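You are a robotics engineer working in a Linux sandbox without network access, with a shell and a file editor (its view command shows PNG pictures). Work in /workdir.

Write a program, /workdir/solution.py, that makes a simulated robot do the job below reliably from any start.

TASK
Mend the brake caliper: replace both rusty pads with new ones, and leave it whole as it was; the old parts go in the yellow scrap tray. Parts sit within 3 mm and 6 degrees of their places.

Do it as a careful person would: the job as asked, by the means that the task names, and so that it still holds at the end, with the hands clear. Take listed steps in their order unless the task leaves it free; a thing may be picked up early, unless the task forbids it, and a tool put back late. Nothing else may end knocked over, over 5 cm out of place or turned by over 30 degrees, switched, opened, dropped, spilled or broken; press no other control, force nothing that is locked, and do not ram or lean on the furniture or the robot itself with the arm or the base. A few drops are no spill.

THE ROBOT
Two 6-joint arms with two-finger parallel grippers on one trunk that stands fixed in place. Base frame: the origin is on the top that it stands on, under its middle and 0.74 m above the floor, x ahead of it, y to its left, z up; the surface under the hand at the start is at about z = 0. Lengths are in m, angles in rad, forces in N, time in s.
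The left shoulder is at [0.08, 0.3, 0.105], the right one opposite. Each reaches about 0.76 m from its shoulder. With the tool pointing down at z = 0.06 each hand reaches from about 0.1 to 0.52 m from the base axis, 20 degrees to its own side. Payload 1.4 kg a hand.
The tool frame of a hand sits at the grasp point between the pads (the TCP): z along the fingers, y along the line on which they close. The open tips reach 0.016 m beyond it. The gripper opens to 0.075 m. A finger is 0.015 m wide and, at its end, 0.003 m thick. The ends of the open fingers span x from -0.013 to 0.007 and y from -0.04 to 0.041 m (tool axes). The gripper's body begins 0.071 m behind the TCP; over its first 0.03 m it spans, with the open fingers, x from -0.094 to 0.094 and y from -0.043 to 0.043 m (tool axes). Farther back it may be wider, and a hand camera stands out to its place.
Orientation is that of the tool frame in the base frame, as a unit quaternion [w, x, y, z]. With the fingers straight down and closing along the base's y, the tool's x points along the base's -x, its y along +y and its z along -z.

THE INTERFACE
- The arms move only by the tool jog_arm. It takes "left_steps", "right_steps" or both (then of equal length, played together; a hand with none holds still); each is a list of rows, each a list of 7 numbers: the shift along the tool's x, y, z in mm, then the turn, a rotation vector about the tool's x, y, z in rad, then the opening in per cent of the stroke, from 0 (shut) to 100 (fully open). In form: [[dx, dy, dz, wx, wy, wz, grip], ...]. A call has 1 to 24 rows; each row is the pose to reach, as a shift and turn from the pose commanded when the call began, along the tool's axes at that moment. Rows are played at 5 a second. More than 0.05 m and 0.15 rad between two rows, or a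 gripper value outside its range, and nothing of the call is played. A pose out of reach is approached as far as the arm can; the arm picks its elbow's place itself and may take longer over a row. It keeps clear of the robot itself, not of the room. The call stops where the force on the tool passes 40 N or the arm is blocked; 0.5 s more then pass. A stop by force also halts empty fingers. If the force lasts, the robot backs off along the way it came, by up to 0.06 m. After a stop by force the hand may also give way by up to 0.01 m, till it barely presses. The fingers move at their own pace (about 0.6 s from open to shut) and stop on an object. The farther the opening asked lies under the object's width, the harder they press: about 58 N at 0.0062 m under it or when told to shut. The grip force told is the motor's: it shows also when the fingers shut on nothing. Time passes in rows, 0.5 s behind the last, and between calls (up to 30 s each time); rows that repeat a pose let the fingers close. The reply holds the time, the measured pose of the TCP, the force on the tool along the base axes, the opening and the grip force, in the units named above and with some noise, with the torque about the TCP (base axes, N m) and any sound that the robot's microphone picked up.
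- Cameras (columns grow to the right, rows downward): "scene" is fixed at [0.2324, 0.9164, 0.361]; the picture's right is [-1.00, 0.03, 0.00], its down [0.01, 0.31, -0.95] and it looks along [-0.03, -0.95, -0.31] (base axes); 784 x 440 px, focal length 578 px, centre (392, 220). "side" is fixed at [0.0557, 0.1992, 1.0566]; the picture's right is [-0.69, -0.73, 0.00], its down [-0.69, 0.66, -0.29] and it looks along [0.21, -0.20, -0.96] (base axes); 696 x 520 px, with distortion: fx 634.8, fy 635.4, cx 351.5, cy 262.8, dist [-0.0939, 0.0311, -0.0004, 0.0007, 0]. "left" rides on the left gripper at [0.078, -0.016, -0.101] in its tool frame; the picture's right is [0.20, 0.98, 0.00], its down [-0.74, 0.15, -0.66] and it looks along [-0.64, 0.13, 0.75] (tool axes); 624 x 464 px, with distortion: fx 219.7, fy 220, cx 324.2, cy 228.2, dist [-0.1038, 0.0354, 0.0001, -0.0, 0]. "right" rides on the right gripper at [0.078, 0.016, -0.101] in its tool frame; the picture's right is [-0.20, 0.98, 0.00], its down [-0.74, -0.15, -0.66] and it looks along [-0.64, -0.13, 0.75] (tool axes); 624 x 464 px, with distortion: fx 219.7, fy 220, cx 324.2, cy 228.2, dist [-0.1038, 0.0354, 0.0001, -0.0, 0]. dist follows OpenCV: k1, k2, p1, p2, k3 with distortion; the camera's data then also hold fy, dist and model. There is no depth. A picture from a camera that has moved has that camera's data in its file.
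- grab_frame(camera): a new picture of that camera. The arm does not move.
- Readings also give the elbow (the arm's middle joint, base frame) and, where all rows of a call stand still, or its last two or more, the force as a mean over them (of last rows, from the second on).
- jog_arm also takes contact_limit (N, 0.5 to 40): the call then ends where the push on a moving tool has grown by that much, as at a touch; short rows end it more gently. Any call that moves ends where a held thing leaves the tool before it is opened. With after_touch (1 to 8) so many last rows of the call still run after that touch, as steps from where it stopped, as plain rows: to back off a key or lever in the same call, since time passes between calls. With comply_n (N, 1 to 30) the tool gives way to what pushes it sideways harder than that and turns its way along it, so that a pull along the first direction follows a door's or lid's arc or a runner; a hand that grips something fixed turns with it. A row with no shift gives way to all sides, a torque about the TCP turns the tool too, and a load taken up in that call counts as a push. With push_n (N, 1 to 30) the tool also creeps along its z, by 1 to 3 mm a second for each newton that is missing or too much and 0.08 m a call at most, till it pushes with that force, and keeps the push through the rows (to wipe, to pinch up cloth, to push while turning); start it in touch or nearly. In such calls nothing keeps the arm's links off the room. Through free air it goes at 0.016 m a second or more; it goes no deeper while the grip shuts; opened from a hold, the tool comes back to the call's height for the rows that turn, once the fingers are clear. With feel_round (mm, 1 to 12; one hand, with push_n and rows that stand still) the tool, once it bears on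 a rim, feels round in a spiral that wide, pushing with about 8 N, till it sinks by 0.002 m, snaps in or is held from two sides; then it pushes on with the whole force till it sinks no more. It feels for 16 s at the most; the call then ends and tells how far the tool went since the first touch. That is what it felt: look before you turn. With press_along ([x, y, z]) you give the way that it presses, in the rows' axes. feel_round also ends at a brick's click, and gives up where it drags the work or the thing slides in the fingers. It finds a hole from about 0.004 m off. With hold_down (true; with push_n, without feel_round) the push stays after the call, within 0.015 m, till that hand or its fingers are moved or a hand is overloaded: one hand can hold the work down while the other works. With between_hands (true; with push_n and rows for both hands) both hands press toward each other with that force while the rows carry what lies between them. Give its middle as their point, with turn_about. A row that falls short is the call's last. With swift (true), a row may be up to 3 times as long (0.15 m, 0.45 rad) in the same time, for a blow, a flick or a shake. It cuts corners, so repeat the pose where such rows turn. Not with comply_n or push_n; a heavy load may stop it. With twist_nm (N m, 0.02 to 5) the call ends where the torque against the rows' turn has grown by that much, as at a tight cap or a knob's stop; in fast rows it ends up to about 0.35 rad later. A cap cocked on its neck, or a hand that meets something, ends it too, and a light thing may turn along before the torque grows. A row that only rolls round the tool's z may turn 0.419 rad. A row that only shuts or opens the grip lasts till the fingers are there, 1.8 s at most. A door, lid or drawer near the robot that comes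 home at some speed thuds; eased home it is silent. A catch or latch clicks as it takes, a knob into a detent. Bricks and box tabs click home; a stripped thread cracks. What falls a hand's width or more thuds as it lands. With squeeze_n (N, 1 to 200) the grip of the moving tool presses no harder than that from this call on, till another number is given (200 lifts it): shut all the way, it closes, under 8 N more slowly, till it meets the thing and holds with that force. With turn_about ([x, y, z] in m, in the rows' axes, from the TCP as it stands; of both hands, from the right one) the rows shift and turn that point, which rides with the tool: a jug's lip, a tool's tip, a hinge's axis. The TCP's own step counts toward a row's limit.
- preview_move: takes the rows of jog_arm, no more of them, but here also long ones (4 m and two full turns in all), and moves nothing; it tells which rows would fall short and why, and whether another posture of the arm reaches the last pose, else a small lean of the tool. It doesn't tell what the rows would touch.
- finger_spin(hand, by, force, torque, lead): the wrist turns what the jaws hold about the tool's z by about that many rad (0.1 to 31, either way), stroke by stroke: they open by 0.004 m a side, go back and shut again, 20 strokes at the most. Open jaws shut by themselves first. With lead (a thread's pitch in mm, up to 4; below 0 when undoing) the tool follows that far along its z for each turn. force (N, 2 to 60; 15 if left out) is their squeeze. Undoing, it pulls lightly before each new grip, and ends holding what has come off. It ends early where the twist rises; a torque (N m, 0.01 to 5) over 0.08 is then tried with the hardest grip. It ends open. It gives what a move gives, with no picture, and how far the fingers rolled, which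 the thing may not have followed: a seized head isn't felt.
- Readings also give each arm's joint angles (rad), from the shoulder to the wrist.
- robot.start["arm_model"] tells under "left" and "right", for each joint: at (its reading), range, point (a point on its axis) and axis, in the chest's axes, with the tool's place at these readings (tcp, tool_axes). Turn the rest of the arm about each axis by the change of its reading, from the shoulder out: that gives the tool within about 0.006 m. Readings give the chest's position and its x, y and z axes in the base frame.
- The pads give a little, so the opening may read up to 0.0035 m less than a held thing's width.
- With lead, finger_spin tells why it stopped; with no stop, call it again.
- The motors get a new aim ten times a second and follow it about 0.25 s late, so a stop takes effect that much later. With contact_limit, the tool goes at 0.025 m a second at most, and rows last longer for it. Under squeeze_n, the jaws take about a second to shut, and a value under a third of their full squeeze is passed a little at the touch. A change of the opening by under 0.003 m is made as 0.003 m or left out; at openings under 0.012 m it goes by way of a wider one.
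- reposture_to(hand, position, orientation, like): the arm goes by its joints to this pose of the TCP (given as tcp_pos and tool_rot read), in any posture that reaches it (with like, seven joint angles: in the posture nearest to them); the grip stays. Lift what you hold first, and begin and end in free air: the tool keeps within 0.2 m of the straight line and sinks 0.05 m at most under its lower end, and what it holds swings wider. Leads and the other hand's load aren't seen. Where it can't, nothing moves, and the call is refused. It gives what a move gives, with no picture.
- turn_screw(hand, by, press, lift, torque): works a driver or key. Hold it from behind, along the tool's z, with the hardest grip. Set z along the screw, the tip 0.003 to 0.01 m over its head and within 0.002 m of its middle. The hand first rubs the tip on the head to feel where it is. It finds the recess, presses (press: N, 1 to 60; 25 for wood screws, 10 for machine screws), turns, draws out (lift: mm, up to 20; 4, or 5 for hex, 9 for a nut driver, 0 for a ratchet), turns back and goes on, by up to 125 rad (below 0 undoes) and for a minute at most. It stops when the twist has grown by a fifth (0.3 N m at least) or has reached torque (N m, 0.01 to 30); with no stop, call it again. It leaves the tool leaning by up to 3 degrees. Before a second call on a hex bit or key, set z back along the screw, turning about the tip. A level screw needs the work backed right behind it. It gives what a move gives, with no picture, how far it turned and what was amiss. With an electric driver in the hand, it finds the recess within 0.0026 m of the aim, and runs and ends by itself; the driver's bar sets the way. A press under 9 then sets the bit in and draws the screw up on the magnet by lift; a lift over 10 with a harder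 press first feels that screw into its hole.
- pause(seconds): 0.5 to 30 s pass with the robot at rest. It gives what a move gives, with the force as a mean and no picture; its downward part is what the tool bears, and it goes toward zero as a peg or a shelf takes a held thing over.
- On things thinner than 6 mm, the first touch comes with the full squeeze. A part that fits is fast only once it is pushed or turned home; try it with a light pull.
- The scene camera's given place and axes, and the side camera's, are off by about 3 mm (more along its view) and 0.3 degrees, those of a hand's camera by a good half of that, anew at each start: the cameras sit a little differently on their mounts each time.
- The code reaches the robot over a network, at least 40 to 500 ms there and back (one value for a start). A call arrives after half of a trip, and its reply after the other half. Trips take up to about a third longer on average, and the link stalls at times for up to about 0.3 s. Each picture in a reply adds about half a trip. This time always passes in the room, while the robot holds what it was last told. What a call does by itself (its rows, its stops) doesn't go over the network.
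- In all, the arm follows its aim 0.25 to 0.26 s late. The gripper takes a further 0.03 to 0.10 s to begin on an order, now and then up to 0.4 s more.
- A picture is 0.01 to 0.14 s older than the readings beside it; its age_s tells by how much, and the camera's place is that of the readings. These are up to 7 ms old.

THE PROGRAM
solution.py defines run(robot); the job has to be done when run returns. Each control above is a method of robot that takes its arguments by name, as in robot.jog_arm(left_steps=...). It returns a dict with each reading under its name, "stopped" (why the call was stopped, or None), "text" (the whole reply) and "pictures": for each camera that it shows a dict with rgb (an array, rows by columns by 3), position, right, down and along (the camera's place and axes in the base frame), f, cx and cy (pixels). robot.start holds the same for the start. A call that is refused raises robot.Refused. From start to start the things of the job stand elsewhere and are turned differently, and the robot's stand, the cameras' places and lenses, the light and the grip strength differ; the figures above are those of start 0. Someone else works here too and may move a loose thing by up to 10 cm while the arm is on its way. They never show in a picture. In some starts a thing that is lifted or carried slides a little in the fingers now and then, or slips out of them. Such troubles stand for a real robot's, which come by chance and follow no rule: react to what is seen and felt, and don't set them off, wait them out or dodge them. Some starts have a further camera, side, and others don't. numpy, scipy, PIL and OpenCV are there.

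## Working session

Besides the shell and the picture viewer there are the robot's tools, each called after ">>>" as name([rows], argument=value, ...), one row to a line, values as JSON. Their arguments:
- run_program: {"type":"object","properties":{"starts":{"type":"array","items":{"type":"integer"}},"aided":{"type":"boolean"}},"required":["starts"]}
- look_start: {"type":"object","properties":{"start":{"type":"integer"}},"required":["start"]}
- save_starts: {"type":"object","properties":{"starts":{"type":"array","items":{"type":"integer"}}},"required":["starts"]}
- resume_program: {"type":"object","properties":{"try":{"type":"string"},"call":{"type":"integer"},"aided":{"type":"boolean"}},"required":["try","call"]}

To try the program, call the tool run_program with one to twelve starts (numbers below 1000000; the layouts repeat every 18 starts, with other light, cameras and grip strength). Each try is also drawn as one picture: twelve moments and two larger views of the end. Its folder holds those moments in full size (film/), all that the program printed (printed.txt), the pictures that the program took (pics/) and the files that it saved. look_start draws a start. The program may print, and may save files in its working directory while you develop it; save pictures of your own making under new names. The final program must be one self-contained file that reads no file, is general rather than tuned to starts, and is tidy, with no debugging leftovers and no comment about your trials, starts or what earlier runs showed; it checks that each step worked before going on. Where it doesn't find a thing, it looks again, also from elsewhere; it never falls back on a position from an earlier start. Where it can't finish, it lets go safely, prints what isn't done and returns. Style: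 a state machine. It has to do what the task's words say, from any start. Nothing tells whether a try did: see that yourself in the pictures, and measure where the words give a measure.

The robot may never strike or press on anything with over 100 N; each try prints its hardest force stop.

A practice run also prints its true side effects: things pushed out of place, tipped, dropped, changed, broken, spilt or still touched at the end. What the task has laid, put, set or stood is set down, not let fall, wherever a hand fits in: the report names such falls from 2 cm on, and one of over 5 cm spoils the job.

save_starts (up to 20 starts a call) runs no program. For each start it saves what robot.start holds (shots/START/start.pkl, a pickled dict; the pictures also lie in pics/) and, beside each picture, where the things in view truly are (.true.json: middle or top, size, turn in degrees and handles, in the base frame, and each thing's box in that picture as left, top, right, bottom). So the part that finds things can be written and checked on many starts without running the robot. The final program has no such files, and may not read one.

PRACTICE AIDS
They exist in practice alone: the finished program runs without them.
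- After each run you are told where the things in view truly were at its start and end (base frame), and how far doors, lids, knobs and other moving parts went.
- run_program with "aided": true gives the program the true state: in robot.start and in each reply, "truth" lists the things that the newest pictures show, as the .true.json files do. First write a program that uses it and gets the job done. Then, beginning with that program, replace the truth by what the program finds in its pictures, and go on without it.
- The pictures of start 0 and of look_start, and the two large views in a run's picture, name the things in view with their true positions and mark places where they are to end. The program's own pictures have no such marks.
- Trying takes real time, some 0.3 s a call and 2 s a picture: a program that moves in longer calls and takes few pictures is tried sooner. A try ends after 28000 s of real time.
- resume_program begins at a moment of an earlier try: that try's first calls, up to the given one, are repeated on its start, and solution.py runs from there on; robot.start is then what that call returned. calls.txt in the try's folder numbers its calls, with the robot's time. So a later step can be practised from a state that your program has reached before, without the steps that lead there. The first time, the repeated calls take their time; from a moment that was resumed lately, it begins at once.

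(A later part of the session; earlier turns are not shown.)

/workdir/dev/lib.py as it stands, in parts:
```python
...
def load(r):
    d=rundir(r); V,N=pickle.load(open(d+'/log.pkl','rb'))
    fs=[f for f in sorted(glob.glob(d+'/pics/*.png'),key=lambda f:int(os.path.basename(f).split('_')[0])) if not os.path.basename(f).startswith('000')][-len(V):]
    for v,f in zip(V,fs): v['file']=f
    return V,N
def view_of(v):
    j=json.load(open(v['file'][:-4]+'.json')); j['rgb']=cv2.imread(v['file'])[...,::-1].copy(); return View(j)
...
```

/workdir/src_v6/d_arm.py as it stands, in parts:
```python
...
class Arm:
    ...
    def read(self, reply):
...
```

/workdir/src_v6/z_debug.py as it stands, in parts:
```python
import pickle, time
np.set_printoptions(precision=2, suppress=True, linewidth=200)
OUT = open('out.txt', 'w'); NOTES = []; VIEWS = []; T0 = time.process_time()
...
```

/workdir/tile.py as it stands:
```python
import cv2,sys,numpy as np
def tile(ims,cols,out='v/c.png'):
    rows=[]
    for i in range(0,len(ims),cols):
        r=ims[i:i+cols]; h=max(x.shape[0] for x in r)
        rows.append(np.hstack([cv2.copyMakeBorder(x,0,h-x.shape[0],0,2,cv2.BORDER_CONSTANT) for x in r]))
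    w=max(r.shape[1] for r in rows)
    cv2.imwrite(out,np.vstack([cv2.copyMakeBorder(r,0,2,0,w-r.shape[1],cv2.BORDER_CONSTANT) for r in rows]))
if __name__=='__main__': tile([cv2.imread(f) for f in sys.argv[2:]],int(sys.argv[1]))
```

```bash
cd /workdir && python dev/pops.py 'runs/032_*'; grep -nE '^==|TROUBLE|^found|^stopover|^spot|^grasp|^bare|in hand|RESYNC|TEXT|preview' runs/032_start129/out.txt | sed -n '/lay_in_tray old pad 1/,$p' | cut -c1-170 | head -150
```

```text
032_start119 [207.  33.] tilt 30 give 3.2 ceff 1.72 2.64 1.12 F 13 52 -> 57 per N 0.7 ('-0.0', '-0.7', '-0.1', '0.2')
032_start119 [206.  79.] tilt 30 give 3.0 ceff 2.20 2.20 1.99 F 11 49 -> 65 per N 1.6 ('1.5', '-4.1', '2.8', '-1.5')
032_start122 [244.  29.] tilt 30 give 3.5 ceff 1.76 2.74 1.22 F 12 44 -> 63 per N 1.2 ('-1.6', '-4.4', '1.8', '-2.7')
032_start122 [243.  75.] tilt 30 give 3.2 ceff 2.32 2.32 2.08 F 12 45 -> 67 per N 1.5 ('1.2', '-4.4', '3.5', '-1.4')
032_start125 [194. -23.] tilt 29 give 3.3 ceff 2.11 2.93 1.26 F 12 46 -> 66 per N 1.5 ('-2.0', '-4.3', '1.9', '-3.1')
032_start125 [196.  26.] tilt 29 give 3.2 ceff 1.84 2.71 1.15 F 12 45 -> 62 per N 1.1 ('-2.0', '-3.9', '1.7', '-2.3')
032_start128 [246. -73.] tilt 29 give 3.7 ceff 2.46 3.28 1.53 F 10 52 -> 58 per N 1.0 ('0.4', '-0.7', '-0.4', '-0.1')
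032_start128 [250. -27.] tilt 28 give 3.6 ceff 2.17 3.05 1.41 F 13 44 -> 60 per N 1.0 ('-2.1', '-5.7', '1.2', '-1.6')
032_start129 [208. -72.] tilt 31 give 3.5 ceff 2.32 3.16 1.38 F 12 45 -> 66 per N 1.5 ('-2.5', '-3.2', '1.4', '-2.8')
032_start129 [208. -23.] tilt 30 give 3.3 ceff 2.00 2.89 1.23 F 8 44 -> 63 per N 1.8 ('-2.0', '-3.3', '1.8', '-2.8')
032_start135 [150.  31.] tilt 31 give 2.8 ceff 1.77 2.61 1.00 F 10 44 -> 71 per N 2.2 ('-1.8', '-5.4', '3.8', '-4.7')
032_start135 [149.  77.] tilt 30 give 2.7 ceff 2.15 2.16 2.04 F 10 52 -> 50 per N 0.2 ('0.6', '-2.4', '1.7', '-0.2')
168:== lay_in_tray old pad 1 249.7
170:    in hand [1.7 0.2 -1.0 -0.7 -2.2 -1.3] 4.7
174:    in hand [1.7 0.3 -0.9 -0.8 -2.3 -1.4] 4.7
183:== take new pad -1 273.0
184:stopover right 9.49 11.32 0 11.21 12.81
191:grasp new pad 4.9 [0.2 -0.7 0.4 0.0 0.0 -0.2]
193:    in hand [0.3 0.0 0.5 -0.2 0.3 -0.1] 4.9
194:== set_down new pad -1 292.5
195:spot [ 185. -125.] 75.0 1.0
197:bare 0.79 0.84
206:== take new pad -1 312.6
216:grasp new pad 4.7 [-0.1 0.3 0.2 -0.0 -0.0 0.1]
218:    in hand [-0.2 -0.0 -0.2 0.0 0.5 0.1] 4.7
219:== seat_pad new pad -1 340.3
221:    in hand [-0.2 -0.0 -0.2 0.1 0.5 0.0] 4.7
224:    in hand [-0.3 0.0 -0.1 0.1 0.6 0.0] 4.7
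227:    in hand [-0.4 0.1 -0.1 0.2 0.6 0.0] 4.7
249:== take new pad 1 388.0
250:stopover right 7.05 25.0 0 15.62 39.51
257:grasp new pad 4.7 [0.0 -0.7 -1.0 0.0 0.1 -0.1]
259:    in hand [0.2 -0.0 -1.1 -0.3 -0.1 -0.1] 4.7
260:== set_down new pad 1 408.8
261:spot [ 155. -125.] -165.0 1.0
263:bare 0.81 0.34
264:spot [125. -95.] -165.0 1.0
265:TROUBLE something slipped out of the right hand []
266:== regroup new pad 1 421.6
267:== look_for new pad 1 422.8
322:found new pad fallen [120.9 -88.1 -0.3 -16.0 -2.3 -171.6] []
323:== take new pad 1 438.5
334:grasp new pad 4.7 [0.8 -0.5 -0.0 -0.3 0.4 -0.4]
335:TROUBLE something slipped out of the left hand []
336:== regroup new pad 1 477.2
337:== look_for new pad 1 478.4
366:found new pad fallen [124.1 -67.2 16.8 122.2 15.1 -120.8] []
367:== take new pad 1 492.2
368:stopover left 11.69 6.37 1 6.37 44.85
375:grasp new pad 67.6 [0.1 -0.5 0.4 -0.0 0.1 -0.1]
377:    in hand [-0.3 -0.1 0.4 -0.0 -0.0 0.0] 67.6
378:== set_down new pad 1 528.6
379:spot [ 110. -110.] -150.0 0.0
381:bare 0.56 0.96
389:== take new pad 1 545.4
390:stopover right 10.84 9.02 0 9.02 44.85
397:TROUBLE the new pad is not where it was []
398:== regroup new pad 1 565.8
399:== look_for new pad 1 568.3
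428:found new pad table [160.8 -148.3 16.4 110.0 30.9 -110.3] []
429:== take new pad 1 575.2
430:stopover right 9.12 6.45 1 6.45 30.22
438:grasp new pad 67.6 [0.3 -0.3 -0.3 -0.1 0.3 -0.1]
440:    in hand [-0.4 0.0 -0.5 -0.1 -0.1 -0.1] 67.6
441:== set_down new pad 1 600.5
442:spot [ 170. -170.] -60.0 0.0
444:bare 0.6 0.41
445:spot [ 110. -110.] -150.0 0.0
447:bare 0.58 0.76
457:== take new pad 1 630.2
458:stopover right 10.12 9.48 0 9.48 44.85
468:grasp new pad 67.6 [-0.8 0.0 0.0 -0.2 0.0 -0.1]
470:    in hand [-0.3 -0.0 -0.1 -0.1 -0.1 0.0] 67.6
471:== set_down new pad 1 648.2
472:spot [ 110. -110.] 120.0 1.0
473:preview right [ 115. -119.   41.] 18 right hand would fall short: row 18 (row 18: the arm would meet the robot's body; short by 0.018 m and 0.0 rad; no clear posture 
474:spot [ 140. -140.] 135.0 1.0
476:bare 0.54 0.29
477:spot [ 170. -110.] 150.0 1.0
478:TROUBLE the right hand was stopped: stopped in row 9 (right hand): the force on the tool passed its limit at 48 N (the readings are from after the stop); the commande
479:== regroup new pad 1 660.3
480:== set_down new pad 1 660.3
481:TROUBLE there is no room for the new pad []
482:== regroup new pad 1 660.3
483:== unload new pad 1 660.3
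484:stopover right 25 9.53 0 9.53 44.85
485:== set_down new pad 1 660.3
486:spot [ 110. -110.] 120.0 1.0
487:preview right [ 115. -119.   41.] 9 right hand would fall short: row 9 (row 9: the arm would meet the robot's body; short by 0.029 m and 0.0 rad; no clear posture rea
488:spot [140. -95.] 135.0 1.0
490:bare 0.53 0.4
491:spot [ 140. -140.] 135.0 1.0
493:bare 0.49 0.25
494:TROUBLE there is no room for the new pad []
495:== regroup new pad 1 667.6
496:== unload new pad 1 667.6
497:stopover right 25 9.53 0 9.53 44.85
498:== set_down new pad 1 667.6
499:spot [ 110. -110.] 120.0 1.0
500:preview right [ 115. -119.   43.] 7 right hand would fall short: row 7 (row 7: the arm would meet the robot's body; short by 0.031 m and 0.0 rad; no clear posture rea
501:spot [125. -95.] 135.0 1.0
503:bare 0.55 0.46
504:spot [ 140. -140.] 135.0 1.0
506:bare 0.51 0.36
507:TROUBLE there is no room for the new pad []
508:== regroup new pad 1 675.9
509:== put_down_here new pad 1 675.9
515:== look_for new pad 1 686.9
546:found new pad table [140.9 -139.2 0.1 0.2 0.5 -46.7] []
547:== take new pad 1 693.5
548:stopover right 13.65 10.39 0 9.45 28.23
557:grasp new pad 4.9 [0.3 -0.4 0.3 0.0 -0.1 0.2]
560:    in hand [-0.0 -0.1 -0.4 -0.1 -0.5 -0.1] 4.9
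561:== set_down new pad 1 719.7
562:spot [ 170. -125.] -105.0 1.0
565:bare 0.74 0.69
566:spot [140. -80.] -90.0 1.0
569:bare 0.73 0.56
570:spot [ 185. -170.] -120.0 1.0
573:bare 0.74 0.58
574:spot [ 125. -125.] -105.0 1.0
577:bare 0.74 0.58
578:spot [185. -80.] -90.0 1.0
579:TROUBLE the right hand was stopped: stopped in row 9 (right hand): the force on the tool passed its limit at 49 N (the readings are from after the stop); the commande
580:== regroup new pad 1 740.4
581:== set_down new pad 1 740.4
582:spot [ 215. -200.] -150.0 1.0
584:bare 0.76 0.63
585:TROUBLE there is no room for the new pad []
586:== regroup new pad 1 744.5
587:== unload new pad 1 744.5
588:stopover right 25 10.33 0 9.43 27.97
589:== set_down new pad 1 744.5
590:spot [ 170. -125.] -105.0 1.0
593:bare 0.74 0.69
594:spot [140. -80.] -90.0 1.0
596:bare 0.73 0.58
597:spot [ 185. -170.] -120.0 1.0
598:TROUBLE something slipped out of the right hand []
599:== regroup new pad 1 756.7
600:== look_for new pad 1 758.0
630:found new pad fallen [215.0 -252.1 1.0 101.0 -42.4 101.9] []
631:== take new pad 1 762.2
632:stopover right 17.32 9.92 1 9.92 41.61
637:grasp new pad 42.4 [-0.1 0.4 0.4 -0.0 -0.2 0.2]
639:    in hand [0.2 0.0 1.1 -0.1 0.3 0.1] 42.4
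640:== set_down new pad 1 785.8
641:spot [ 230. -230.] 90.0 0.0
643:bare 0.31 0.68
644:spot [ 200. -200.] 90.0 0.0
646:bare 0.32 0.57
647:spot [ 170. -170.] 105.0 0.0
648:TROUBLE something slipped out of the right hand []
649:== regroup new pad 1 798.3
650:== look_for new pad 1 798.3
680:found new pad fallen [183.8 -135.7 2.4 61.9 -66.2 87.0] []
681:== take new pad 1 801.5
682:stopover right 7.73 21.08 0 20.44 38.48
683:TEXT right hand out of reach, approached as far as the arm can: row 8 (row 8: the arm would meet the robot's body; short by 0.02 m and 0.035 rad)
687:TEXT right hand out of reach, approached as far as the arm can: row 1 (row 1: the arm would meet the robot's body; short by 0.009 m and 0.017 rad)
688:TEXT right hand out of reach, approached as far as the arm can: row 1 (row 1: the arm would meet the robot's body; short by 0.009 m and 0.017 rad)
689:TEXT right hand out of reach, approached as far as the arm can: row 2 (row 2: the arm would meet the robot's body; short by 0.014 m and 0.0 rad)
```

View /workdir/runs/032_start129/film.png

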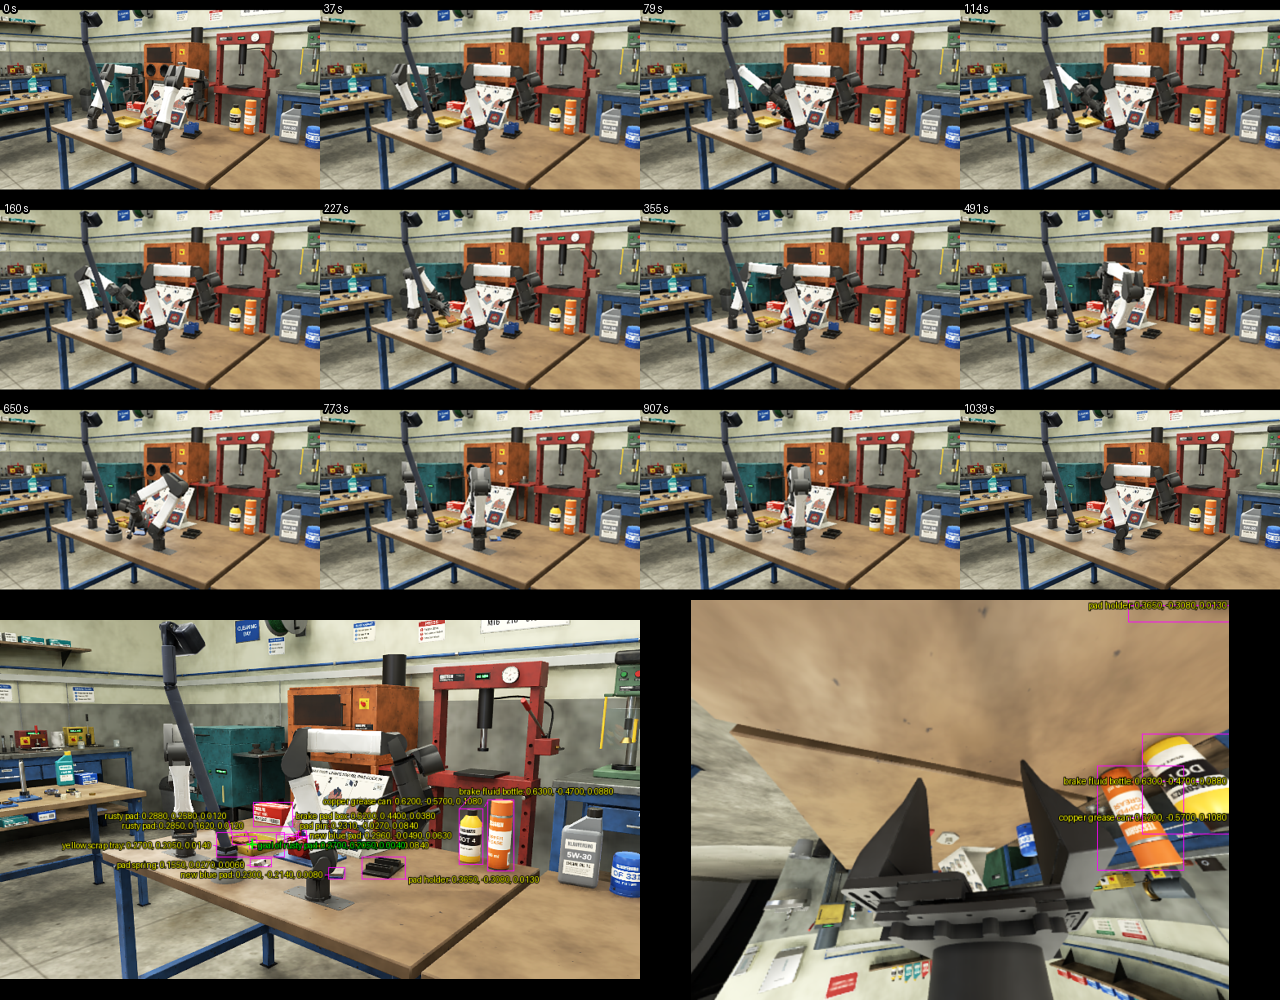

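```bash
cd /workdir && sed -n '260,266p;322,337p;441,480p;561,582p' runs/032_start129/out.txt | cut -c1-150; grep -h '^bare' runs/02[68]_*/out.txt runs/032_*/out.txt | awk '{print $3}' | sort -n | uniq -c | awk '{printf "%s:%s ",$2,$1}'
```

```text
== set_down new pad 1 408.8
spot [ 155. -125.] -165.0 1.0
  #54 n101 new pad q0.82 n204 l0.77 [-0.0 0.1 0.2 0.2 0.0 -0.1] 
bare 0.81 0.34
spot [125. -95.] -165.0 1.0
TROUBLE something slipped out of the right hand []
== regroup new pad 1 421.6
found new pad fallen [120.9 -88.1 -0.3 -16.0 -2.3 -171.6] []
== take new pad 1 438.5
  #57 n105 caliper q0.72 n352 l0.85 [-0.6 -2.4 1.2 -0.3 -0.0 0.0] BAD
  #57 n106 caliper q0.71 n347 l0.85 [-0.7 -2.3 1.2 -0.3 -0.0 0.0] 
  #57 n107 new pad q0.58 n148 l0.75 [2.4 4.4 -0.8 0.8 -3.6 -2.6] BAD
  #57 n108 new pad q0.58 n149 l0.74 [2.6 3.0 -0.7 0.8 -3.5 -2.6] 
  #58 n109 caliper q0.71 n282 l0.88 [-0.4 -1.8 1.0 -0.3 0.0 -0.0] BAD
  #58 n110 caliper q0.69 n277 l0.88 [-0.4 -1.8 1.0 -0.3 0.0 -0.0] 
  #58 n111 new pad q0.77 n130 l0.89 [4.9 -2.0 2.0 -0.4 -5.4 3.6] 
  #59 n112 caliper q0.72 n310 l0.92 [-1.3 -0.5 0.7 -0.1 -0.0 0.1] BAD
  #59 n113 caliper q0.71 n305 l0.90 [-1.1 -0.6 0.5 -0.1 0.0 0.1] 
  #59 n114 new pad q0.82 n232 l0.89 [0.9 -0.1 -0.2 0.5 -0.7 0.2] 
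grasp new pad 4.7 [0.8 -0.5 -0.0 -0.3 0.4 -0.4]
TROUBLE something slipped out of the left hand []
== regroup new pad 1 477.2
== look_for new pad 1 478.4
== set_down new pad 1 600.5
spot [ 170. -170.] -60.0 0.0
  #74 n143 new pad q0.90 n167 l0.90 [-0.0 -0.0 -0.1 -0.1 0.0 0.0] 
bare 0.6 0.41
spot [ 110. -110.] -150.0 0.0
  #75 n144 new pad q0.91 n166 l0.90 [0.0 0.0 0.1 0.0 -0.1 0.0] 
bare 0.58 0.76
  lower 28 [-0.3 -1.4 28.2 -0.2 -0.0 -0.0] [-0.5, -2.0, -1.9]
  lower 16 [0.9 -0.7 16.4 -0.2 -0.0 -0.3] [-0.7, 1.3, -1.3]
  lower 4 [1.0 -0.1 4.0 -0.2 -0.0 -0.3] [-0.1, 1.3, -1.8]
  lower 2 [-0.2 -0.1 2.0 -0.3 -0.1 -0.1] [0.3, -0.3, 0.4]
  lower -1 [-0.4 -0.2 1.6 -0.3 0.0 -0.1] [2.2, -0.2, 10.2]
  lower -3 [-0.0 -0.7 0.9 -0.1 0.1 -0.0] [2.1, -1.8, 17.4]
  #76 n145 caliper q0.80 n264 l0.86 [-1.0 2.4 0.9 0.3 -0.0 0.4] BAD
  #76 n146 caliper q0.75 n246 l0.85 [-0.4 1.1 0.5 0.1 -0.0 0.2] 
  #76 n147 new pad q0.93 n199 l0.87 [0.1 -1.2 1.7 -0.1 0.2 -0.5] 
== take new pad 1 630.2
stopover right 10.12 9.48 0 9.48 44.85
  #77 n148 caliper q0.70 n824 l0.81 [0.9 0.7 2.0 0.2 -0.2 -0.1] BAD
  #77 n149 caliper q0.70 n823 l0.81 [0.9 0.7 2.0 0.2 -0.2 -0.1] 
  #77 n150 new pad q0.89 n190 l0.86 [-0.2 -0.4 0.2 0.2 0.2 -0.0] 
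  #78 n151 caliper q0.75 n688 l0.82 [-0.2 0.5 0.1 0.1 0.1 0.0] BAD
  #78 n152 caliper q0.75 n688 l0.83 [-0.1 0.5 0.1 0.1 0.0 0.0] 
  #78 n153 new pad q0.83 n186 l0.86 [0.0 0.3 -0.2 0.2 0.0 0.1] 
  #79 n154 caliper q0.66 n429 l0.82 [-0.1 0.4 0.4 -0.0 -0.1 0.0] BAD
  #79 n155 caliper q0.65 n421 l0.87 [-0.1 0.4 0.2 0.0 -0.0 -0.0] 
  #79 n156 new pad q0.78 n189 l0.62 [-0.0 0.4 -0.3 0.1 -0.0 0.0] 
grasp new pad 67.6 [-0.8 0.0 0.0 -0.2 0.0 -0.1]
  #80 n157 new pad q0.80 n200 l0.68 [0.2 0.1 0.1 0.1 -0.0 -0.0] 
    in hand [-0.3 -0.0 -0.1 -0.1 -0.1 0.0] 67.6
== set_down new pad 1 648.2
spot [ 110. -110.] 120.0 1.0
preview right [ 115. -119.   41.] 18 right hand would fall short: row 18 (row 18: the arm would meet the robot's body; short by 0.018 m and 0.0 rad; n
spot [ 140. -140.] 135.0 1.0
  #81 n158 new pad q0.80 n208 l0.67 [-0.1 0.1 -0.0 0.0 0.1 0.1] 
bare 0.54 0.29
spot [ 170. -110.] 150.0 1.0
TROUBLE the right hand was stopped: stopped in row 9 (right hand): the force on the tool passed its limit at 48 N (the readings are from after the sto
== regroup new pad 1 660.3
== set_down new pad 1 660.3
== set_down new pad 1 719.7
spot [ 170. -125.] -105.0 1.0
  #91 n177 new pad q0.62 n92 l0.79 [0.0 -0.0 -0.2 -0.0 0.1 0.2] BAD
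  #91 n178 new pad q0.63 n92 l0.79 [-0.0 -0.0 -0.1 -0.0 0.1 0.1] 
bare 0.74 0.69
spot [140. -80.] -90.0 1.0
  #92 n179 new pad q0.66 n97 l0.78 [-0.1 -0.0 0.5 0.0 -0.2 -0.2] BAD
  #92 n180 new pad q0.65 n96 l0.80 [0.0 -0.0 0.2 0.0 -0.1 -0.1] 
bare 0.73 0.56
spot [ 185. -170.] -120.0 1.0
  #93 n181 new pad q0.60 n101 l0.79 [0.0 -0.1 -0.1 -0.1 -0.0 -0.0] BAD
  #93 n182 new pad q0.60 n102 l0.81 [0.0 -0.1 -0.1 -0.0 -0.0 0.0] 
bare 0.74 0.58
spot [ 125. -125.] -105.0 1.0
  #94 n183 new pad q0.62 n91 l0.78 [0.0 0.1 -0.2 0.1 0.1 0.2] BAD
  #94 n184 new pad q0.62 n91 l0.78 [-0.0 0.1 -0.0 0.0 0.1 0.1] 
bare 0.74 0.58
spot [185. -80.] -90.0 1.0
TROUBLE the right hand was stopped: stopped in row 9 (right hand): the force on the tool passed its limit at 49 N (the readings are from after the sto
== regroup new pad 1 740.4
== set_down new pad 1 740.4
spot [ 215. -200.] -150.0 1.0
0.25:1 0.29:1 0.34:2 0.36:2 0.4:1 0.41:1 0.46:1 0.52:1 0.53:1 0.56:1 0.57:1 0.58:3 0.63:2 0.68:1 0.69:2 0.73:1 0.76:1 0.77:1 0.84:1 0.89:1 0.94:2 0.95:1 0.96:3 0.97:3 0.98:12 0.99:21 1.0:13 
```

```bash
cd /workdir && cat ov.py | head -40; python ov.py 032_start129 3 0.8 v54 v74 v81 v91 v92 v93
```

```text
# ov.py RUN COLS SCALE n3 n5 v7 ...  (nK: note overlay, eK: with expected too, vK: plain view)
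exec(open('/workdir/dev/lib.py').read())
V,N=load(sys.argv[1]); ims=[]; sc=int(sys.argv[3])
for a in sys.argv[4:]:
    k=int(a[1:])
    if a[0]=='v': im=cv2.imread(V[k]['file']); im=cv2.resize(im[:330,60:560],None,fx=sc,fy=sc,interpolation=cv2.INTER_CUBIC)
    else:
        n=N[k]; B=BODIES[n['body']]
        im=overlay(view_of(V[n['view']]),[(B,n['pose'])]+([(B,n['expected'])] if a[0]=='e' else []),[(BODIES[b],T) for b,T in n['others'] if b],scale=sc).copy()
    cv2.putText(im,a,(3,14),0,.5,(255,255,255),2); ims.append(im)
tile(ims,int(sys.argv[2]))Traceback (most recent call last):
  File "/workdir/ov.py", line 3, in <module>
    V,N=load(sys.argv[1]); ims=[]; sc=int(sys.argv[3])
                                      ~~~^^^^^^^^^^^^^
ValueError: invalid literal for int() with base 10: '0.8'
```

View /workdir/v/c.png

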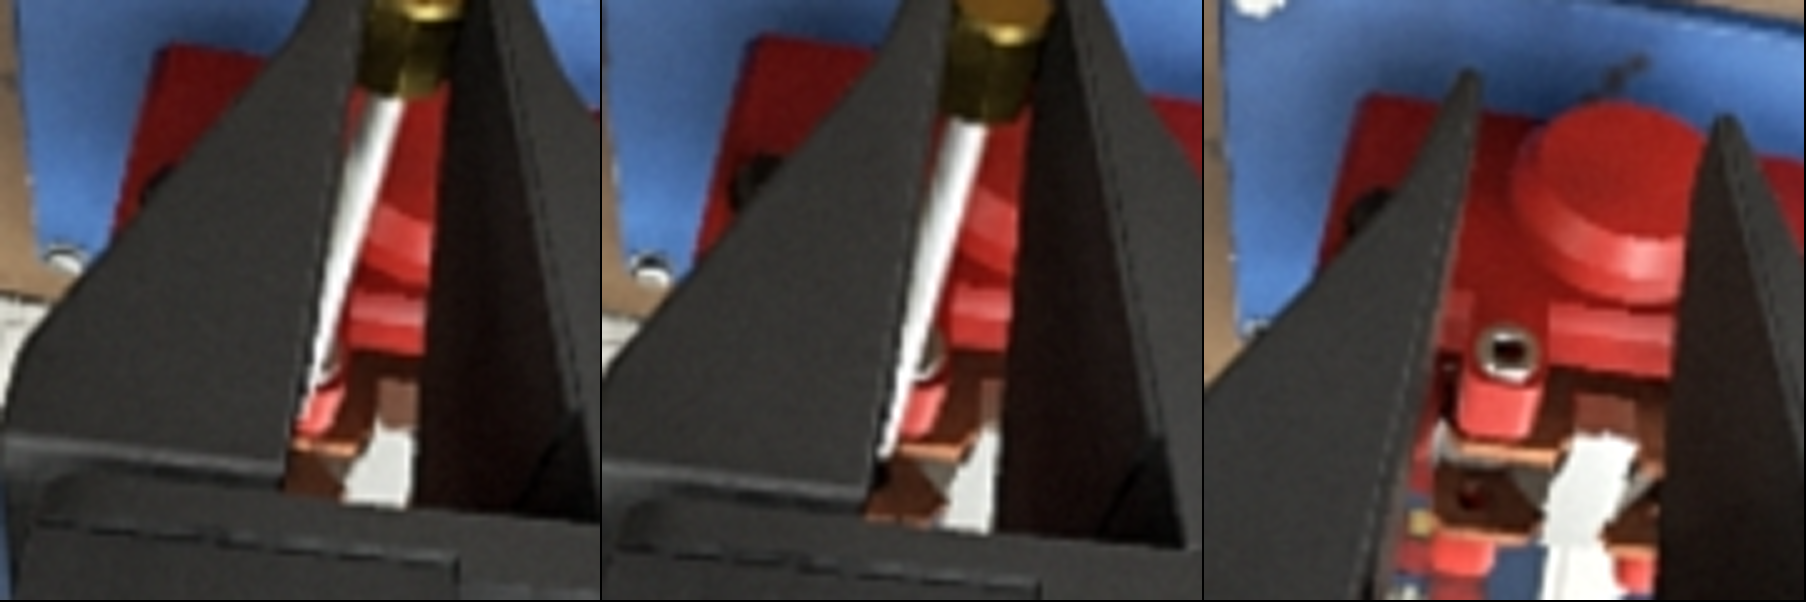

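```bash
cd /workdir && python ov.py 032_start129 3 1 v54 v74 v81 v91 v92 v93
```

```text
(no output)
```

View /workdir/v/c.png

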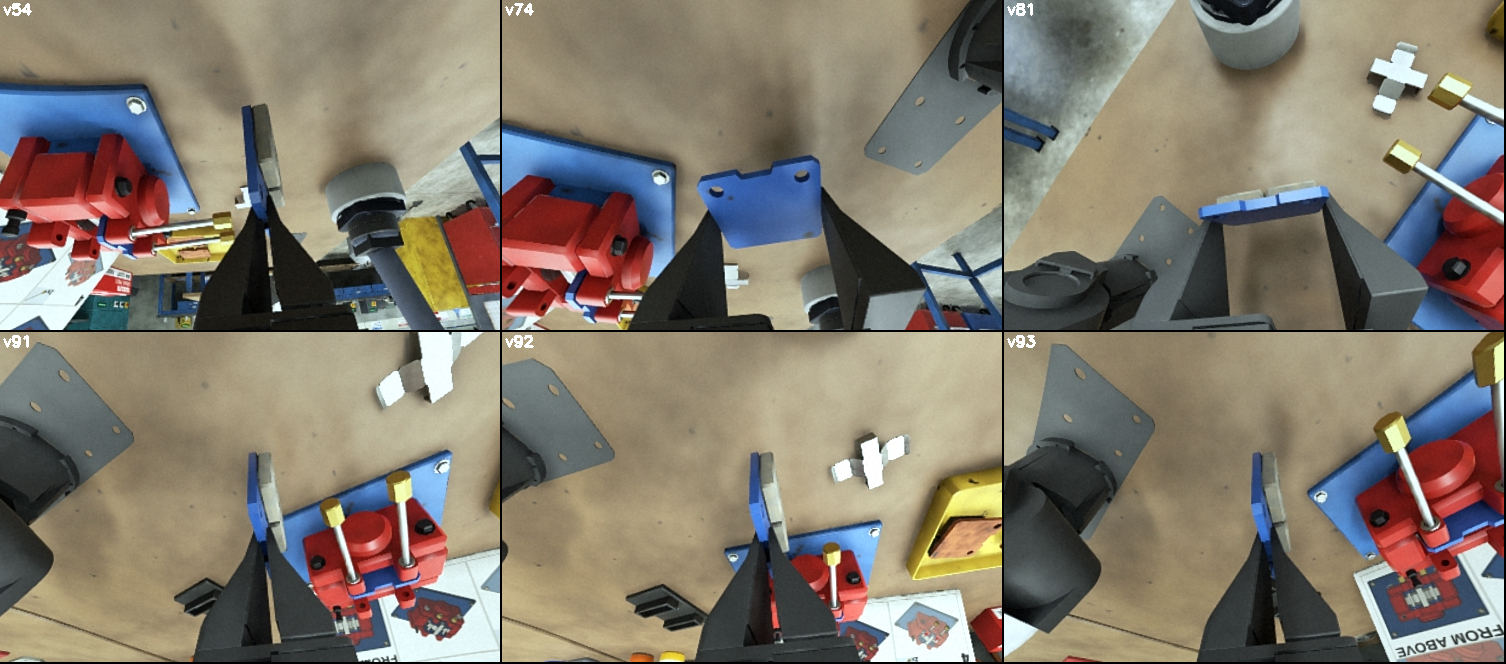

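```bash
cd /workdir && cat dev/lib.py | head -30; cat > dev/c1.py <<'E'
exec(open('/workdir/dev/lib.py').read())
import glob,os
for d in sorted(glob.glob('/workdir/runs/02[68]_*')+glob.glob('/workdir/runs/032_*')):
    V,N=load(d.split('/')[-1]); out=[]
    for side in ('left','right'):
        R=[]
        for v in [v for v in V if v['side']==side][::2]:
            w=view_of(v); f=w.features[20:440:6,20:600:6].reshape(-1,3)
            k=(abs(f[:,0]-.09)<.08)&(abs(f[:,1]-.12)<.09)&(f[:,2]>-1)
            if k.mean()>.2: R.append(np.median(f[k],0))
        R=np.array(R); out.append('%s first %s mean %s sd %s'%(side[0],R[0].round(3),R.mean(0).round(3),R.std(0).round(3)))
    print(d[-12:],*out)
E
sed -i 's/precision=2/precision=3/' dev/lib.py; python - <<'E'
s=open('/workdir/dev/c1.py').read().replace("import glob,os","import glob,os; np.set_printoptions(precision=3,suppress=True)")
open('/workdir/dev/c1.py','w').write(s)
E
python dev/c1.py
```

```text
import os, sys, glob, json
sys.path.insert(0,'/workdir')
from tile import tile
exec(''.join(open(f).read() for f in sorted(glob.glob('/workdir/src/[a-z]_*.py'))).replace("OUT = open('out.txt', 'w')","OUT = sys.stdout"),globals())
def rundir(r): return sorted(glob.glob(f'/workdir/runs/{r}*'))[-1]
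def load(r):
    d=rundir(r); V,N=pickle.load(open(d+'/log.pkl','rb'))
    fs=[f for f in sorted(glob.glob(d+'/pics/*.png'),key=lambda f:int(os.path.basename(f).split('_')[0])) if not os.path.basename(f).startswith('000')][-len(V):]
    for v,f in zip(V,fs): v['file']=f
    return V,N
def view_of(v):
    j=json.load(open(v['file'][:-4]+'.json')); j['rgb']=cv2.imread(v['file'])[...,::-1].copy(); return View(j)
def overlay(view,scene,others=(),box=None,scale=3,pad=25):
    im=cv2.resize((view.image[...,::-1]*255).astype(np.uint8),None,fx=scale,fy=scale,interpolation=cv2.INTER_CUBIC); allp=[]
    for n,(b,T) in enumerate(scene):
        e=visible_edges(view,b,T,list(others)); allp.append(np.clip(view.project(apply(T,b.corners)),0,view.size))
        if e is None: continue
        for p in (e[1]+.5)*scale-.5: cv2.circle(im,(int(round(p[0]*16)),int(round(p[1]*16))),14,[(0,255,0),(255,0,255),(255,255,0),(0,255,255),(0,0,255)][n%5],-1,cv2.LINE_AA,4)
    if box is None:
        p=np.vstack(allp); box=np.r_[np.maximum(p.min(0)-pad,0),p.max(0)+pad].astype(int)
    return im[box[1]*scale:box[3]*scale,box[0]*scale:box[2]*scale]
026_start100 l first [ 0.078  0.113 -0.257] mean [ 0.081  0.12  -0.259] sd [0.006 0.007 0.066] r first [ 0.083  0.131 -0.527] mean [ 0.082  0.126 -0.52 ] sd [0.004 0.009 0.057]
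026_start101 l first [ 0.075  0.102 -0.388] mean [ 0.079  0.111 -0.48 ] sd [0.004 0.005 0.047] r first [ 0.089  0.13  -0.486] mean [ 0.085  0.12  -0.409] sd [0.006 0.01  0.066]
026_start102 l first [ 0.083  0.121 -0.249] mean [ 0.084  0.126 -0.327] sd [0.015 0.015 0.057] r first [ 0.077  0.141 -0.491] mean [ 0.073  0.128 -0.514] sd [0.01  0.018 0.047]
026_start103 l first [ 0.056  0.106 -0.222] mean [ 0.062  0.117 -0.374] sd [0.005 0.008 0.062] r first [ 0.06   0.104 -0.437] mean [ 0.054  0.092 -0.417] sd [0.01  0.017 0.063]
026_start104 l first [ 0.064  0.11  -0.27 ] mean [ 0.077  0.13  -0.372] sd [0.005 0.005 0.051] r first [ 0.066  0.137 -0.392] mean [ 0.064  0.129 -0.422] sd [0.009 0.015 0.045]
026_start105 l first [ 0.089  0.123 -0.389] mean [ 0.087  0.125 -0.374] sd [0.007 0.006 0.069] r first [ 0.096  0.142 -0.342] mean [ 0.095  0.133 -0.324] sd [0.005 0.007 0.06 ]
026_start106 l first [ 0.082  0.114 -0.241] mean [ 0.086  0.126 -0.261] sd [0.006 0.009 0.047] r first [ 0.093  0.13  -0.36 ] mean [ 0.088  0.118 -0.289] sd [0.011 0.018 0.059]
026_start107 l first [ 0.076  0.103 -0.297] mean [ 0.087  0.116 -0.466] sd [0.004 0.004 0.063] r first [ 0.093  0.098 -0.381] mean [ 0.086  0.085 -0.351] sd [0.005 0.009 0.033]
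026_start108 l first [ 0.051  0.087 -0.35 ] mean [ 0.059  0.102 -0.404] sd [0.004 0.008 0.053] r first [ 0.063  0.105 -0.382] mean [ 0.063  0.101 -0.413] sd [0.003 0.007 0.042]
028_start109 l first [ 0.08   0.13  -0.312] mean [ 0.087  0.138 -0.388] sd [0.009 0.009 0.051] r first [ 0.08   0.152 -0.307] mean [ 0.076  0.141 -0.313] sd [0.006 0.01  0.033]
028_start110 l first [ 0.071  0.125 -0.202] mean [ 0.09   0.147 -0.304] sd [0.007 0.007 0.045] r first [ 0.09   0.141 -0.347] mean [ 0.088  0.137 -0.426] sd [0.004 0.008 0.048]
028_start111 l first [ 0.093  0.115 -0.213] mean [ 0.09   0.118 -0.24 ] sd [0.023 0.013 0.045] r first [ 0.082  0.128 -0.31 ] mean [ 0.079  0.122 -0.343] sd [0.005 0.01  0.056]
028_start112 l first [ 0.074  0.096 -0.546] mean [ 0.082  0.119 -0.579] sd [0.02  0.021 0.065] r first [ 0.067  0.143 -0.358] mean [ 0.063  0.135 -0.393] sd [0.006 0.011 0.045]
028_start113 l first [ 0.074  0.102 -0.42 ] mean [ 0.081  0.116 -0.426] sd [0.003 0.006 0.058] r first [ 0.072  0.118 -0.481] mean [ 0.068  0.108 -0.424] sd [0.006 0.012 0.036]
028_start114 l first [ 0.054  0.095 -0.438] mean [ 0.06   0.106 -0.373] sd [0.004 0.006 0.054] r first [ 0.087  0.127 -0.463] mean [ 0.081  0.116 -0.402] sd [0.006 0.011 0.066]
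028_start115 l first [ 0.092  0.127 -0.259] mean [ 0.086  0.125 -0.245] sd [0.022 0.018 0.047] r first [ 0.075  0.123 -0.286] mean [ 0.073  0.119 -0.31 ] sd [0.008 0.013 0.047]
028_start116 l first [ 0.073  0.111 -0.387] mean [ 0.079  0.123 -0.462] sd [0.027 0.028 0.071] r first [ 0.077  0.139 -0.512] mean [ 0.072  0.133 -0.507] sd [0.005 0.009 0.038]
028_start117 l first [ 0.069  0.094 -0.237] mean [ 0.078  0.109 -0.308] sd [0.003 0.004 0.056] r first [ 0.095  0.144 -0.293] mean [ 0.09   0.137 -0.281] sd [0.005 0.007 0.012]
028_start118 l first [ 0.08   0.102 -0.185] mean [ 0.074  0.104 -0.245] sd [0.026 0.02  0.062] r first [ 0.061  0.111 -0.284] mean [ 0.064  0.113 -0.34 ] sd [0.003 0.006 0.038]
032_start119 l first [ 0.086  0.093 -0.272] mean [ 0.093  0.107 -0.355] sd [0.005 0.007 0.056] r first [ 0.077  0.121 -0.415] mean [ 0.074  0.113 -0.462] sd [0.005 0.008 0.06 ]
032_start122 l first [ 0.088  0.122 -0.324] mean [ 0.078  0.113 -0.32 ] sd [0.027 0.021 0.058] r first [ 0.093  0.131 -0.313] mean [ 0.085  0.121 -0.27 ] sd [0.012 0.016 0.048]
032_start125 l first [ 0.093  0.119 -0.284] mean [ 0.08   0.114 -0.358] sd [0.029 0.017 0.056] r first [ 0.087  0.123 -0.392] mean [ 0.081  0.111 -0.388] sd [0.004 0.008 0.025]
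032_start128 l first [ 0.053  0.088 -0.192] mean [ 0.063  0.102 -0.395] sd [0.005 0.005 0.064] r first [ 0.076  0.108 -0.388] mean [ 0.075  0.106 -0.384] sd [0.004 0.008 0.024]
032_start129 l first [ 0.069  0.113 -0.425] mean [ 0.08   0.126 -0.491] sd [0.006 0.005 0.074] r first [ 0.044  0.111 -0.437] mean [ 0.04   0.099 -0.446] sd [0.006 0.009 0.079]
032_start135 l first [ 0.065  0.112 -0.228] mean [ 0.079  0.129 -0.322] sd [0.006 0.006 0.047] r first [ 0.091  0.128 -0.321] mean [ 0.085  0.121 -0.313] sd [0.007 0.011 0.039]
```

```bash
cd /workdir && sed -n '590,600p;630,650p;680,$p' runs/032_start129/out.txt | grep -vE 'guess|discover|caliper q' | cut -c1-150 | head -120
```

```text
spot [ 170. -125.] -105.0 1.0
  #96 n186 new pad q0.63 n89 l0.75 [0.1 -0.1 0.1 -0.1 -0.1 0.0] BAD
  #96 n187 new pad q0.64 n90 l0.76 [0.1 -0.0 0.1 -0.1 -0.1 0.0] 
bare 0.74 0.69
spot [140. -80.] -90.0 1.0
  #97 n188 new pad q0.66 n98 l0.76 [0.0 -0.1 0.2 -0.0 -0.1 -0.1] 
bare 0.73 0.58
spot [ 185. -170.] -120.0 1.0
TROUBLE something slipped out of the right hand []
== regroup new pad 1 756.7
== look_for new pad 1 758.0
found new pad fallen [215.0 -252.1 1.0 101.0 -42.4 101.9] []
== take new pad 1 762.2
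stopover right 17.32 9.92 1 9.92 41.61
  #99 n193 new pad q0.83 n274 l0.59 [0.7 0.0 -0.1 0.7 0.1 -0.4] 
  #100 n194 new pad q0.84 n246 l0.72 [0.0 0.6 -0.5 -0.8 1.0 -0.1] 
  #101 n195 new pad q0.78 n202 l0.79 [0.7 0.7 -0.2 -0.3 0.0 -0.1] 
grasp new pad 42.4 [-0.1 0.4 0.4 -0.0 -0.2 0.2]
  #102 n196 new pad q0.86 n186 l0.77 [-0.2 -0.1 -1.1 -0.1 0.3 -0.1] 
    in hand [0.2 0.0 1.1 -0.1 0.3 0.1] 42.4
== set_down new pad 1 785.8
spot [ 230. -230.] 90.0 0.0
  #103 n197 new pad q0.87 n156 l0.76 [-0.0 0.0 0.0 -0.0 -0.0 -0.0] 
bare 0.31 0.68
spot [ 200. -200.] 90.0 0.0
  #104 n198 new pad q0.87 n166 l0.77 [-0.0 0.0 -0.0 -0.1 0.1 -0.0] 
bare 0.32 0.57
spot [ 170. -170.] 105.0 0.0
TROUBLE something slipped out of the right hand []
== regroup new pad 1 798.3
== look_for new pad 1 798.3
found new pad fallen [183.8 -135.7 2.4 61.9 -66.2 87.0] []
== take new pad 1 801.5
stopover right 7.73 21.08 0 20.44 38.48
TEXT right hand out of reach, approached as far as the arm can: row 8 (row 8: the arm would meet the robot's body; short by 0.02 m and 0.035 rad)
  #106 n203 new pad q0.57 n171 l0.56 [-1.6 2.4 -1.1 1.2 -1.5 4.7] BAD
  #106 n204 new pad q0.56 n168 l0.56 [-1.6 2.4 -0.8 1.2 -1.6 4.7] 
TEXT right hand out of reach, approached as far as the arm can: row 1 (row 1: the arm would meet the robot's body; short by 0.009 m and 0.017 rad)
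TEXT right hand out of reach, approached as far as the arm can: row 1 (row 1: the arm would meet the robot's body; short by 0.009 m and 0.017 rad)
TEXT right hand out of reach, approached as far as the arm can: row 2 (row 2: the arm would meet the robot's body; short by 0.014 m and 0.0 rad)
  #107 n207 new pad q0.58 n180 l0.53 [0.2 -0.0 -2.2 1.0 -0.7 0.0] BAD
  #107 n208 new pad q0.55 n169 l0.53 [0.2 0.1 -0.8 0.9 -0.5 0.1] 
  #108 n211 new pad q0.60 n150 l0.52 [-0.0 -0.3 -1.7 0.9 0.4 0.2] BAD
  #108 n212 new pad q0.59 n147 l0.51 [0.1 -0.1 -1.0 0.3 0.2 0.1] 
TROUBLE the hand does not get down to the new pad []
== regroup new pad 1 837.7
== take new pad 1 840.2
stopover right 14.46 20.9 0 20.26 38.82
preview right [ 184. -168.   27.] 5 right hand would fall short: row 1, 2, 3, 4 (row 1: joint 4 at its end (1 is at the shoulder); short by 0.054 m an
TEXT right hand out of reach, approached as far as the arm can: row 2 (row 2: joint 4 at its end (1 is at the shoulder); short by 0.026 m and 0.017 ra
RESYNC right [ 13.95   9.86 105.14  -0.04   0.    -0.06]
TEXT right hand out of reach, approached as far as the arm can: row 8 (row 8: the arm would meet the robot's body; short by 0.009 m and 0.0 rad)
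  #109 n215 new pad q0.61 n172 l0.54 [0.7 -0.5 0.3 4.8 -0.7 -0.9] BAD
  #109 n216 new pad q0.56 n156 l0.56 [0.1 -0.2 -1.0 1.3 -0.5 -0.2] 
TEXT right hand out of reach, approached as far as the arm can: row 1 (row 1: the arm would meet the robot's body; short by 0.01 m and 0.035 rad)
TEXT right hand out of reach, approached as far as the arm can: row 1 (row 1: the arm would meet the robot's body; short by 0.01 m and 0.035 rad)
TEXT right hand out of reach, approached as far as the arm can: row 1 (row 1: the arm would meet the robot's body; short by 0.011 m and 0.035 rad)
TEXT right hand out of reach, approached as far as the arm can: row 1 (row 1: the arm would meet the robot's body; short by 0.011 m and 0.0 rad)
  #110 n219 new pad q0.60 n160 l0.54 [-0.0 0.0 -0.6 1.0 0.5 0.1] BAD
  #110 n220 new pad q0.57 n150 l0.54 [-0.1 0.0 -0.4 0.7 0.5 0.1] 
  #111 n223 new pad q0.66 n159 l0.51 [0.1 -0.0 -0.0 0.4 0.7 0.0] 
TROUBLE the hand does not get down to the new pad []
== regroup new pad 1 862.3
== take new pad 1 864.7
stopover right 13.42 9.92 1 9.92 30.22
preview right [ 179. -153.   24.] 12 right hand would fall short: row 1, 2, 3, 4, 5, 6, 7, 8, 9, 10, 11, 12 (row 1: joint 4 at its end (1 is at the sh
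stopover left 9.3 9.92 1 9.92 25.81
TEXT right hand out of reach, approached as far as the arm can: row 1 (row 1: joint 4 at its end (1 is at the shoulder); short by 0.016 m and 0.017 ra
RESYNC right [-16.02 321.96  38.59   1.01   0.22  -0.26]
TEXT right hand out of reach, approached as far as the arm can: row 1 (row 1: joint 4 at its end (1 is at the shoulder); short by 0.011 m and 0.035 ra
preview left [ 179. -153.   24.] 14 left hand would fall short: row 14 (row 14: the arm would meet the other arm; short by 0.109 m and 0.052 rad; no c
stopover right 3.42 9.92 1 9.92 44.85
preview right [ 184. -167.   25.] 20 right hand would fall short: row 1, 2, 3, 4, 5 (row 1: joint 6 at its end (1 is at the shoulder); short by 0.123 
TEXT right hand out of reach, approached as far as the arm can: row 6 (row 6: joint 6 at its end (1 is at the shoulder); short by 0.029 m and 0.087 ra
RESYNC right [ 37.02 117.24 129.58   0.59   0.63  -1.16]
  #112 n225 new pad q0.52 n184 l0.62 [1.8 -0.7 -1.0 0.8 1.7 -4.0] BAD
  #112 n226 new pad q0.47 n156 l0.67 [1.1 -0.6 -1.5 0.1 0.8 -1.4] 
  #113 n229 new pad q0.52 n198 l0.77 [1.9 1.7 -0.7 1.8 3.9 -2.4] 
  #114 n232 new pad q0.61 n175 l0.85 [-1.1 0.4 0.6 0.7 3.3 0.3] 
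grasp new pad 65.3 [-0.1 0.2 -0.7 -0.0 0.1 0.2]
TROUBLE something slipped out of the right hand []
== regroup new pad 1 902.4
== look_for new pad 1 903.6
  #115 n234 holder q0.92 n422 l0.97 [-0.2 -0.0 -0.5 0.1 0.1 -0.1] 
  #115 n235 new pad q0.71 n155 l0.58 [2.4 0.9 -1.3 -1.8 -3.7 -2.7] 
found new pad fallen [176.6 -130.6 18.0 93.4 -64.6 72.6] []
== take new pad 1 907.1
stopover right 16.87 9.92 1 9.92 44.85
  #116 n237 new pad q0.62 n135 l0.61 [4.1 0.4 -2.9 -1.4 2.4 -0.7] BAD
  #116 n238 new pad q0.63 n142 l0.61 [4.1 0.2 -2.7 -1.4 2.5 -0.6] 
  #117 n241 new pad q0.55 n124 l0.68 [-0.5 0.3 -1.3 -0.4 0.5 0.9] BAD
  #117 n242 new pad q0.51 n123 l0.68 [-0.1 0.2 -1.0 -0.3 -0.1 0.2] 
  #118 n245 new pad q0.48 n99 l0.75 [-0.2 0.0 -1.0 -0.4 0.1 1.0] BAD
  #118 n246 new pad q0.42 n93 l0.75 [0.3 0.2 -1.0 -0.3 -0.7 -0.1] BAD
TROUBLE the new pad is not where it was []
== regroup new pad 1 928.2
== look_for new pad 1 931.3
  #119 n248 holder q0.88 n194 l0.96 [-0.4 -0.3 -0.1 0.0 0.0 -0.0] 
  #119 n249 new pad q0.74 n252 l0.56 [2.7 -0.2 -1.1 0.0 -1.0 -2.8] 
found new pad fallen [180.7 -129.2 8.5 87.3 -67.1 77.1] []
== take new pad 1 934.3
stopover right 21.72 9.92 1 9.92 44.85
  #120 n251 new pad q0.69 n198 l0.64 [0.5 1.4 -1.9 -2.5 0.1 -1.1] 
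  #121 n254 new pad q0.77 n242 l0.73 [0.1 -0.1 -2.2 -2.2 -0.2 0.1] 
  #122 n257 new pad q0.76 n208 l0.82 [0.4 0.3 -1.2 -1.2 -0.0 -0.0] 
grasp new pad 61.6 [-0.0 0.6 -0.4 -0.0 -0.1 -0.0]
  #123 n258 new pad q0.70 n176 l0.81 [-0.2 0.2 -0.7 -1.2 -0.2 0.1] 
    in hand [-0.5 0.1 0.0 -0.1 1.2 -0.1] 61.6
== set_down new pad 1 959.4
spot [ 110. -110.] 30.0 0.0
  #124 n259 new pad q0.74 n176 l0.81 [-0.0 -0.0 -0.7 -0.3 0.5 -0.0] 
bare 0.44 0.63
spot [ 170. -170.] 105.0 0.0
  #125 n260 new pad q0.76 n173 l0.82 [0.0 -0.1 -0.3 -0.3 -0.1 -0.0] 
bare 0.42 0.34
spot [ 230. -230.] 90.0 0.0
  #126 n261 new pad q0.75 n207 l0.81 [0.1 -0.1 -0.7 -0.7 -0.0 -0.1] 
bare 0.45 0.53
spot [ 110. -110.] 120.0 0.0
  #127 n262 new pad q0.72 n195 l0.82 [0.0 -0.0 -0.4 -0.3 -0.2 -0.0] 
```

```bash
cd /workdir && awk '$2>825 && $2<900' runs/032_start129/calls.txt | cut -c1-80 | tr '\n' ';'; echo; grep -n -B1 -A1 'RESYNC' runs/032_start129/out.txt | cut -c1-330; grep -n '^preview' runs/032_start129/out.txt | tail -4 | cut -c1-260;  python ov.py 032_start129 3 1 v105 v106 v108 v111 v112 v114
```

```text
507 825.2 s jog_arm;508 825.5 s grab_frame;509 828.8 s jog_arm;510 829.9 s jog_arm;511 830.9 s jog_arm;512 832.4 s jog_arm;513 832.8 s grab_frame;514 835.6 s jog_arm;515 836.7 s jog_arm;516 837.7 s jog_arm;517 840.2 s jog_arm;518 840.6 s preview_move;519 841.9 s jog_arm;520 844.4 s jog_arm;521 844.7 s grab_frame;522 847.6 s jog_arm;523 848.6 s jog_arm;524 849.7 s jog_arm;525 850.7 s jog_arm;526 851.0 s grab_frame;527 853.8 s jog_arm;528 854.8 s jog_arm;529 855.9 s jog_arm;530 857.3 s jog_arm;531 857.6 s grab_frame;532 860.2 s jog_arm;533 861.3 s jog_arm;534 862.3 s jog_arm;535 864.7 s jog_arm;536 865.8 s preview_move;537 867.7 s jog_arm;538 868.7 s jog_arm;539 870.7 s jog_arm;540 871.1 s preview_move;541 872.2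 s preview_move;542 874.3 s jog_arm;543 879.5 s jog_arm;544 884.7 s jog_arm;545 886.1 s jog_arm;546 886.5 s grab_frame;547 889.2 s jog_arm;548 889.5 s grab_frame;549 892.3 s jog_arm;550 893.8 s jog_arm;551 894.1 s grab_frame;552 896.8 s jog_arm;553 897.9 s jog_arm;554 898.9 s jog_arm;
703-TEXT right hand out of reach, approached as far as the arm can: row 2 (row 2: joint 4 at its end (1 is at the shoulder); short by 0.026 m and 0.017 rad)
704:RESYNC right [ 13.95   9.86 105.14  -0.04   0.    -0.06]
705-TEXT right hand out of reach, approached as far as the arm can: row 8 (row 8: the arm would meet the robot's body; short by 0.009 m and 0.0 rad)
--
727-TEXT right hand out of reach, approached as far as the arm can: row 1 (row 1: joint 4 at its end (1 is at the shoulder); short by 0.016 m and 0.017 rad)
728:RESYNC right [-16.02 321.96  38.59   1.01   0.22  -0.26]
729-TEXT right hand out of reach, approached as far as the arm can: row 1 (row 1: joint 4 at its end (1 is at the shoulder); short by 0.011 m and 0.035 rad)
--
733-TEXT right hand out of reach, approached as far as the arm can: row 6 (row 6: joint 6 at its end (1 is at the shoulder); short by 0.029 m and 0.087 rad)
734:RESYNC right [ 37.02 117.24 129.58   0.59   0.63  -1.16]
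735-  #112 n224 caliper q0.78 n779 l0.91 [-0.3 1.2 0.6 0.1 0.0 0.1] 
730:preview left [ 179. -153.   24.] 14 left hand would fall short: row 14 (row 14: the arm would meet the other arm; short by 0.109 m and 0.052 rad; no clear posture reaches the last pose f
732:preview right [ 184. -167.   25.] 20 right hand would fall short: row 1, 2, 3, 4, 5 (row 1: joint 6 at its end (1 is at the shoulder); short by 0.123 m and 0.349 rad; another posture of t
879:preview right [ 160. -143.   44.] 17 right hand would fall short: row 17 (row 17: the arm would meet the robot's body; short by 0.024 m and 0.035 rad; no clear posture reaches the last po
881:preview right [ 131. -115.   44.] 18 right hand would fall short: row 18 (row 18: the arm would meet the robot's body; short by 0.023 m and 0.035 rad; no clear posture reaches the last po
```

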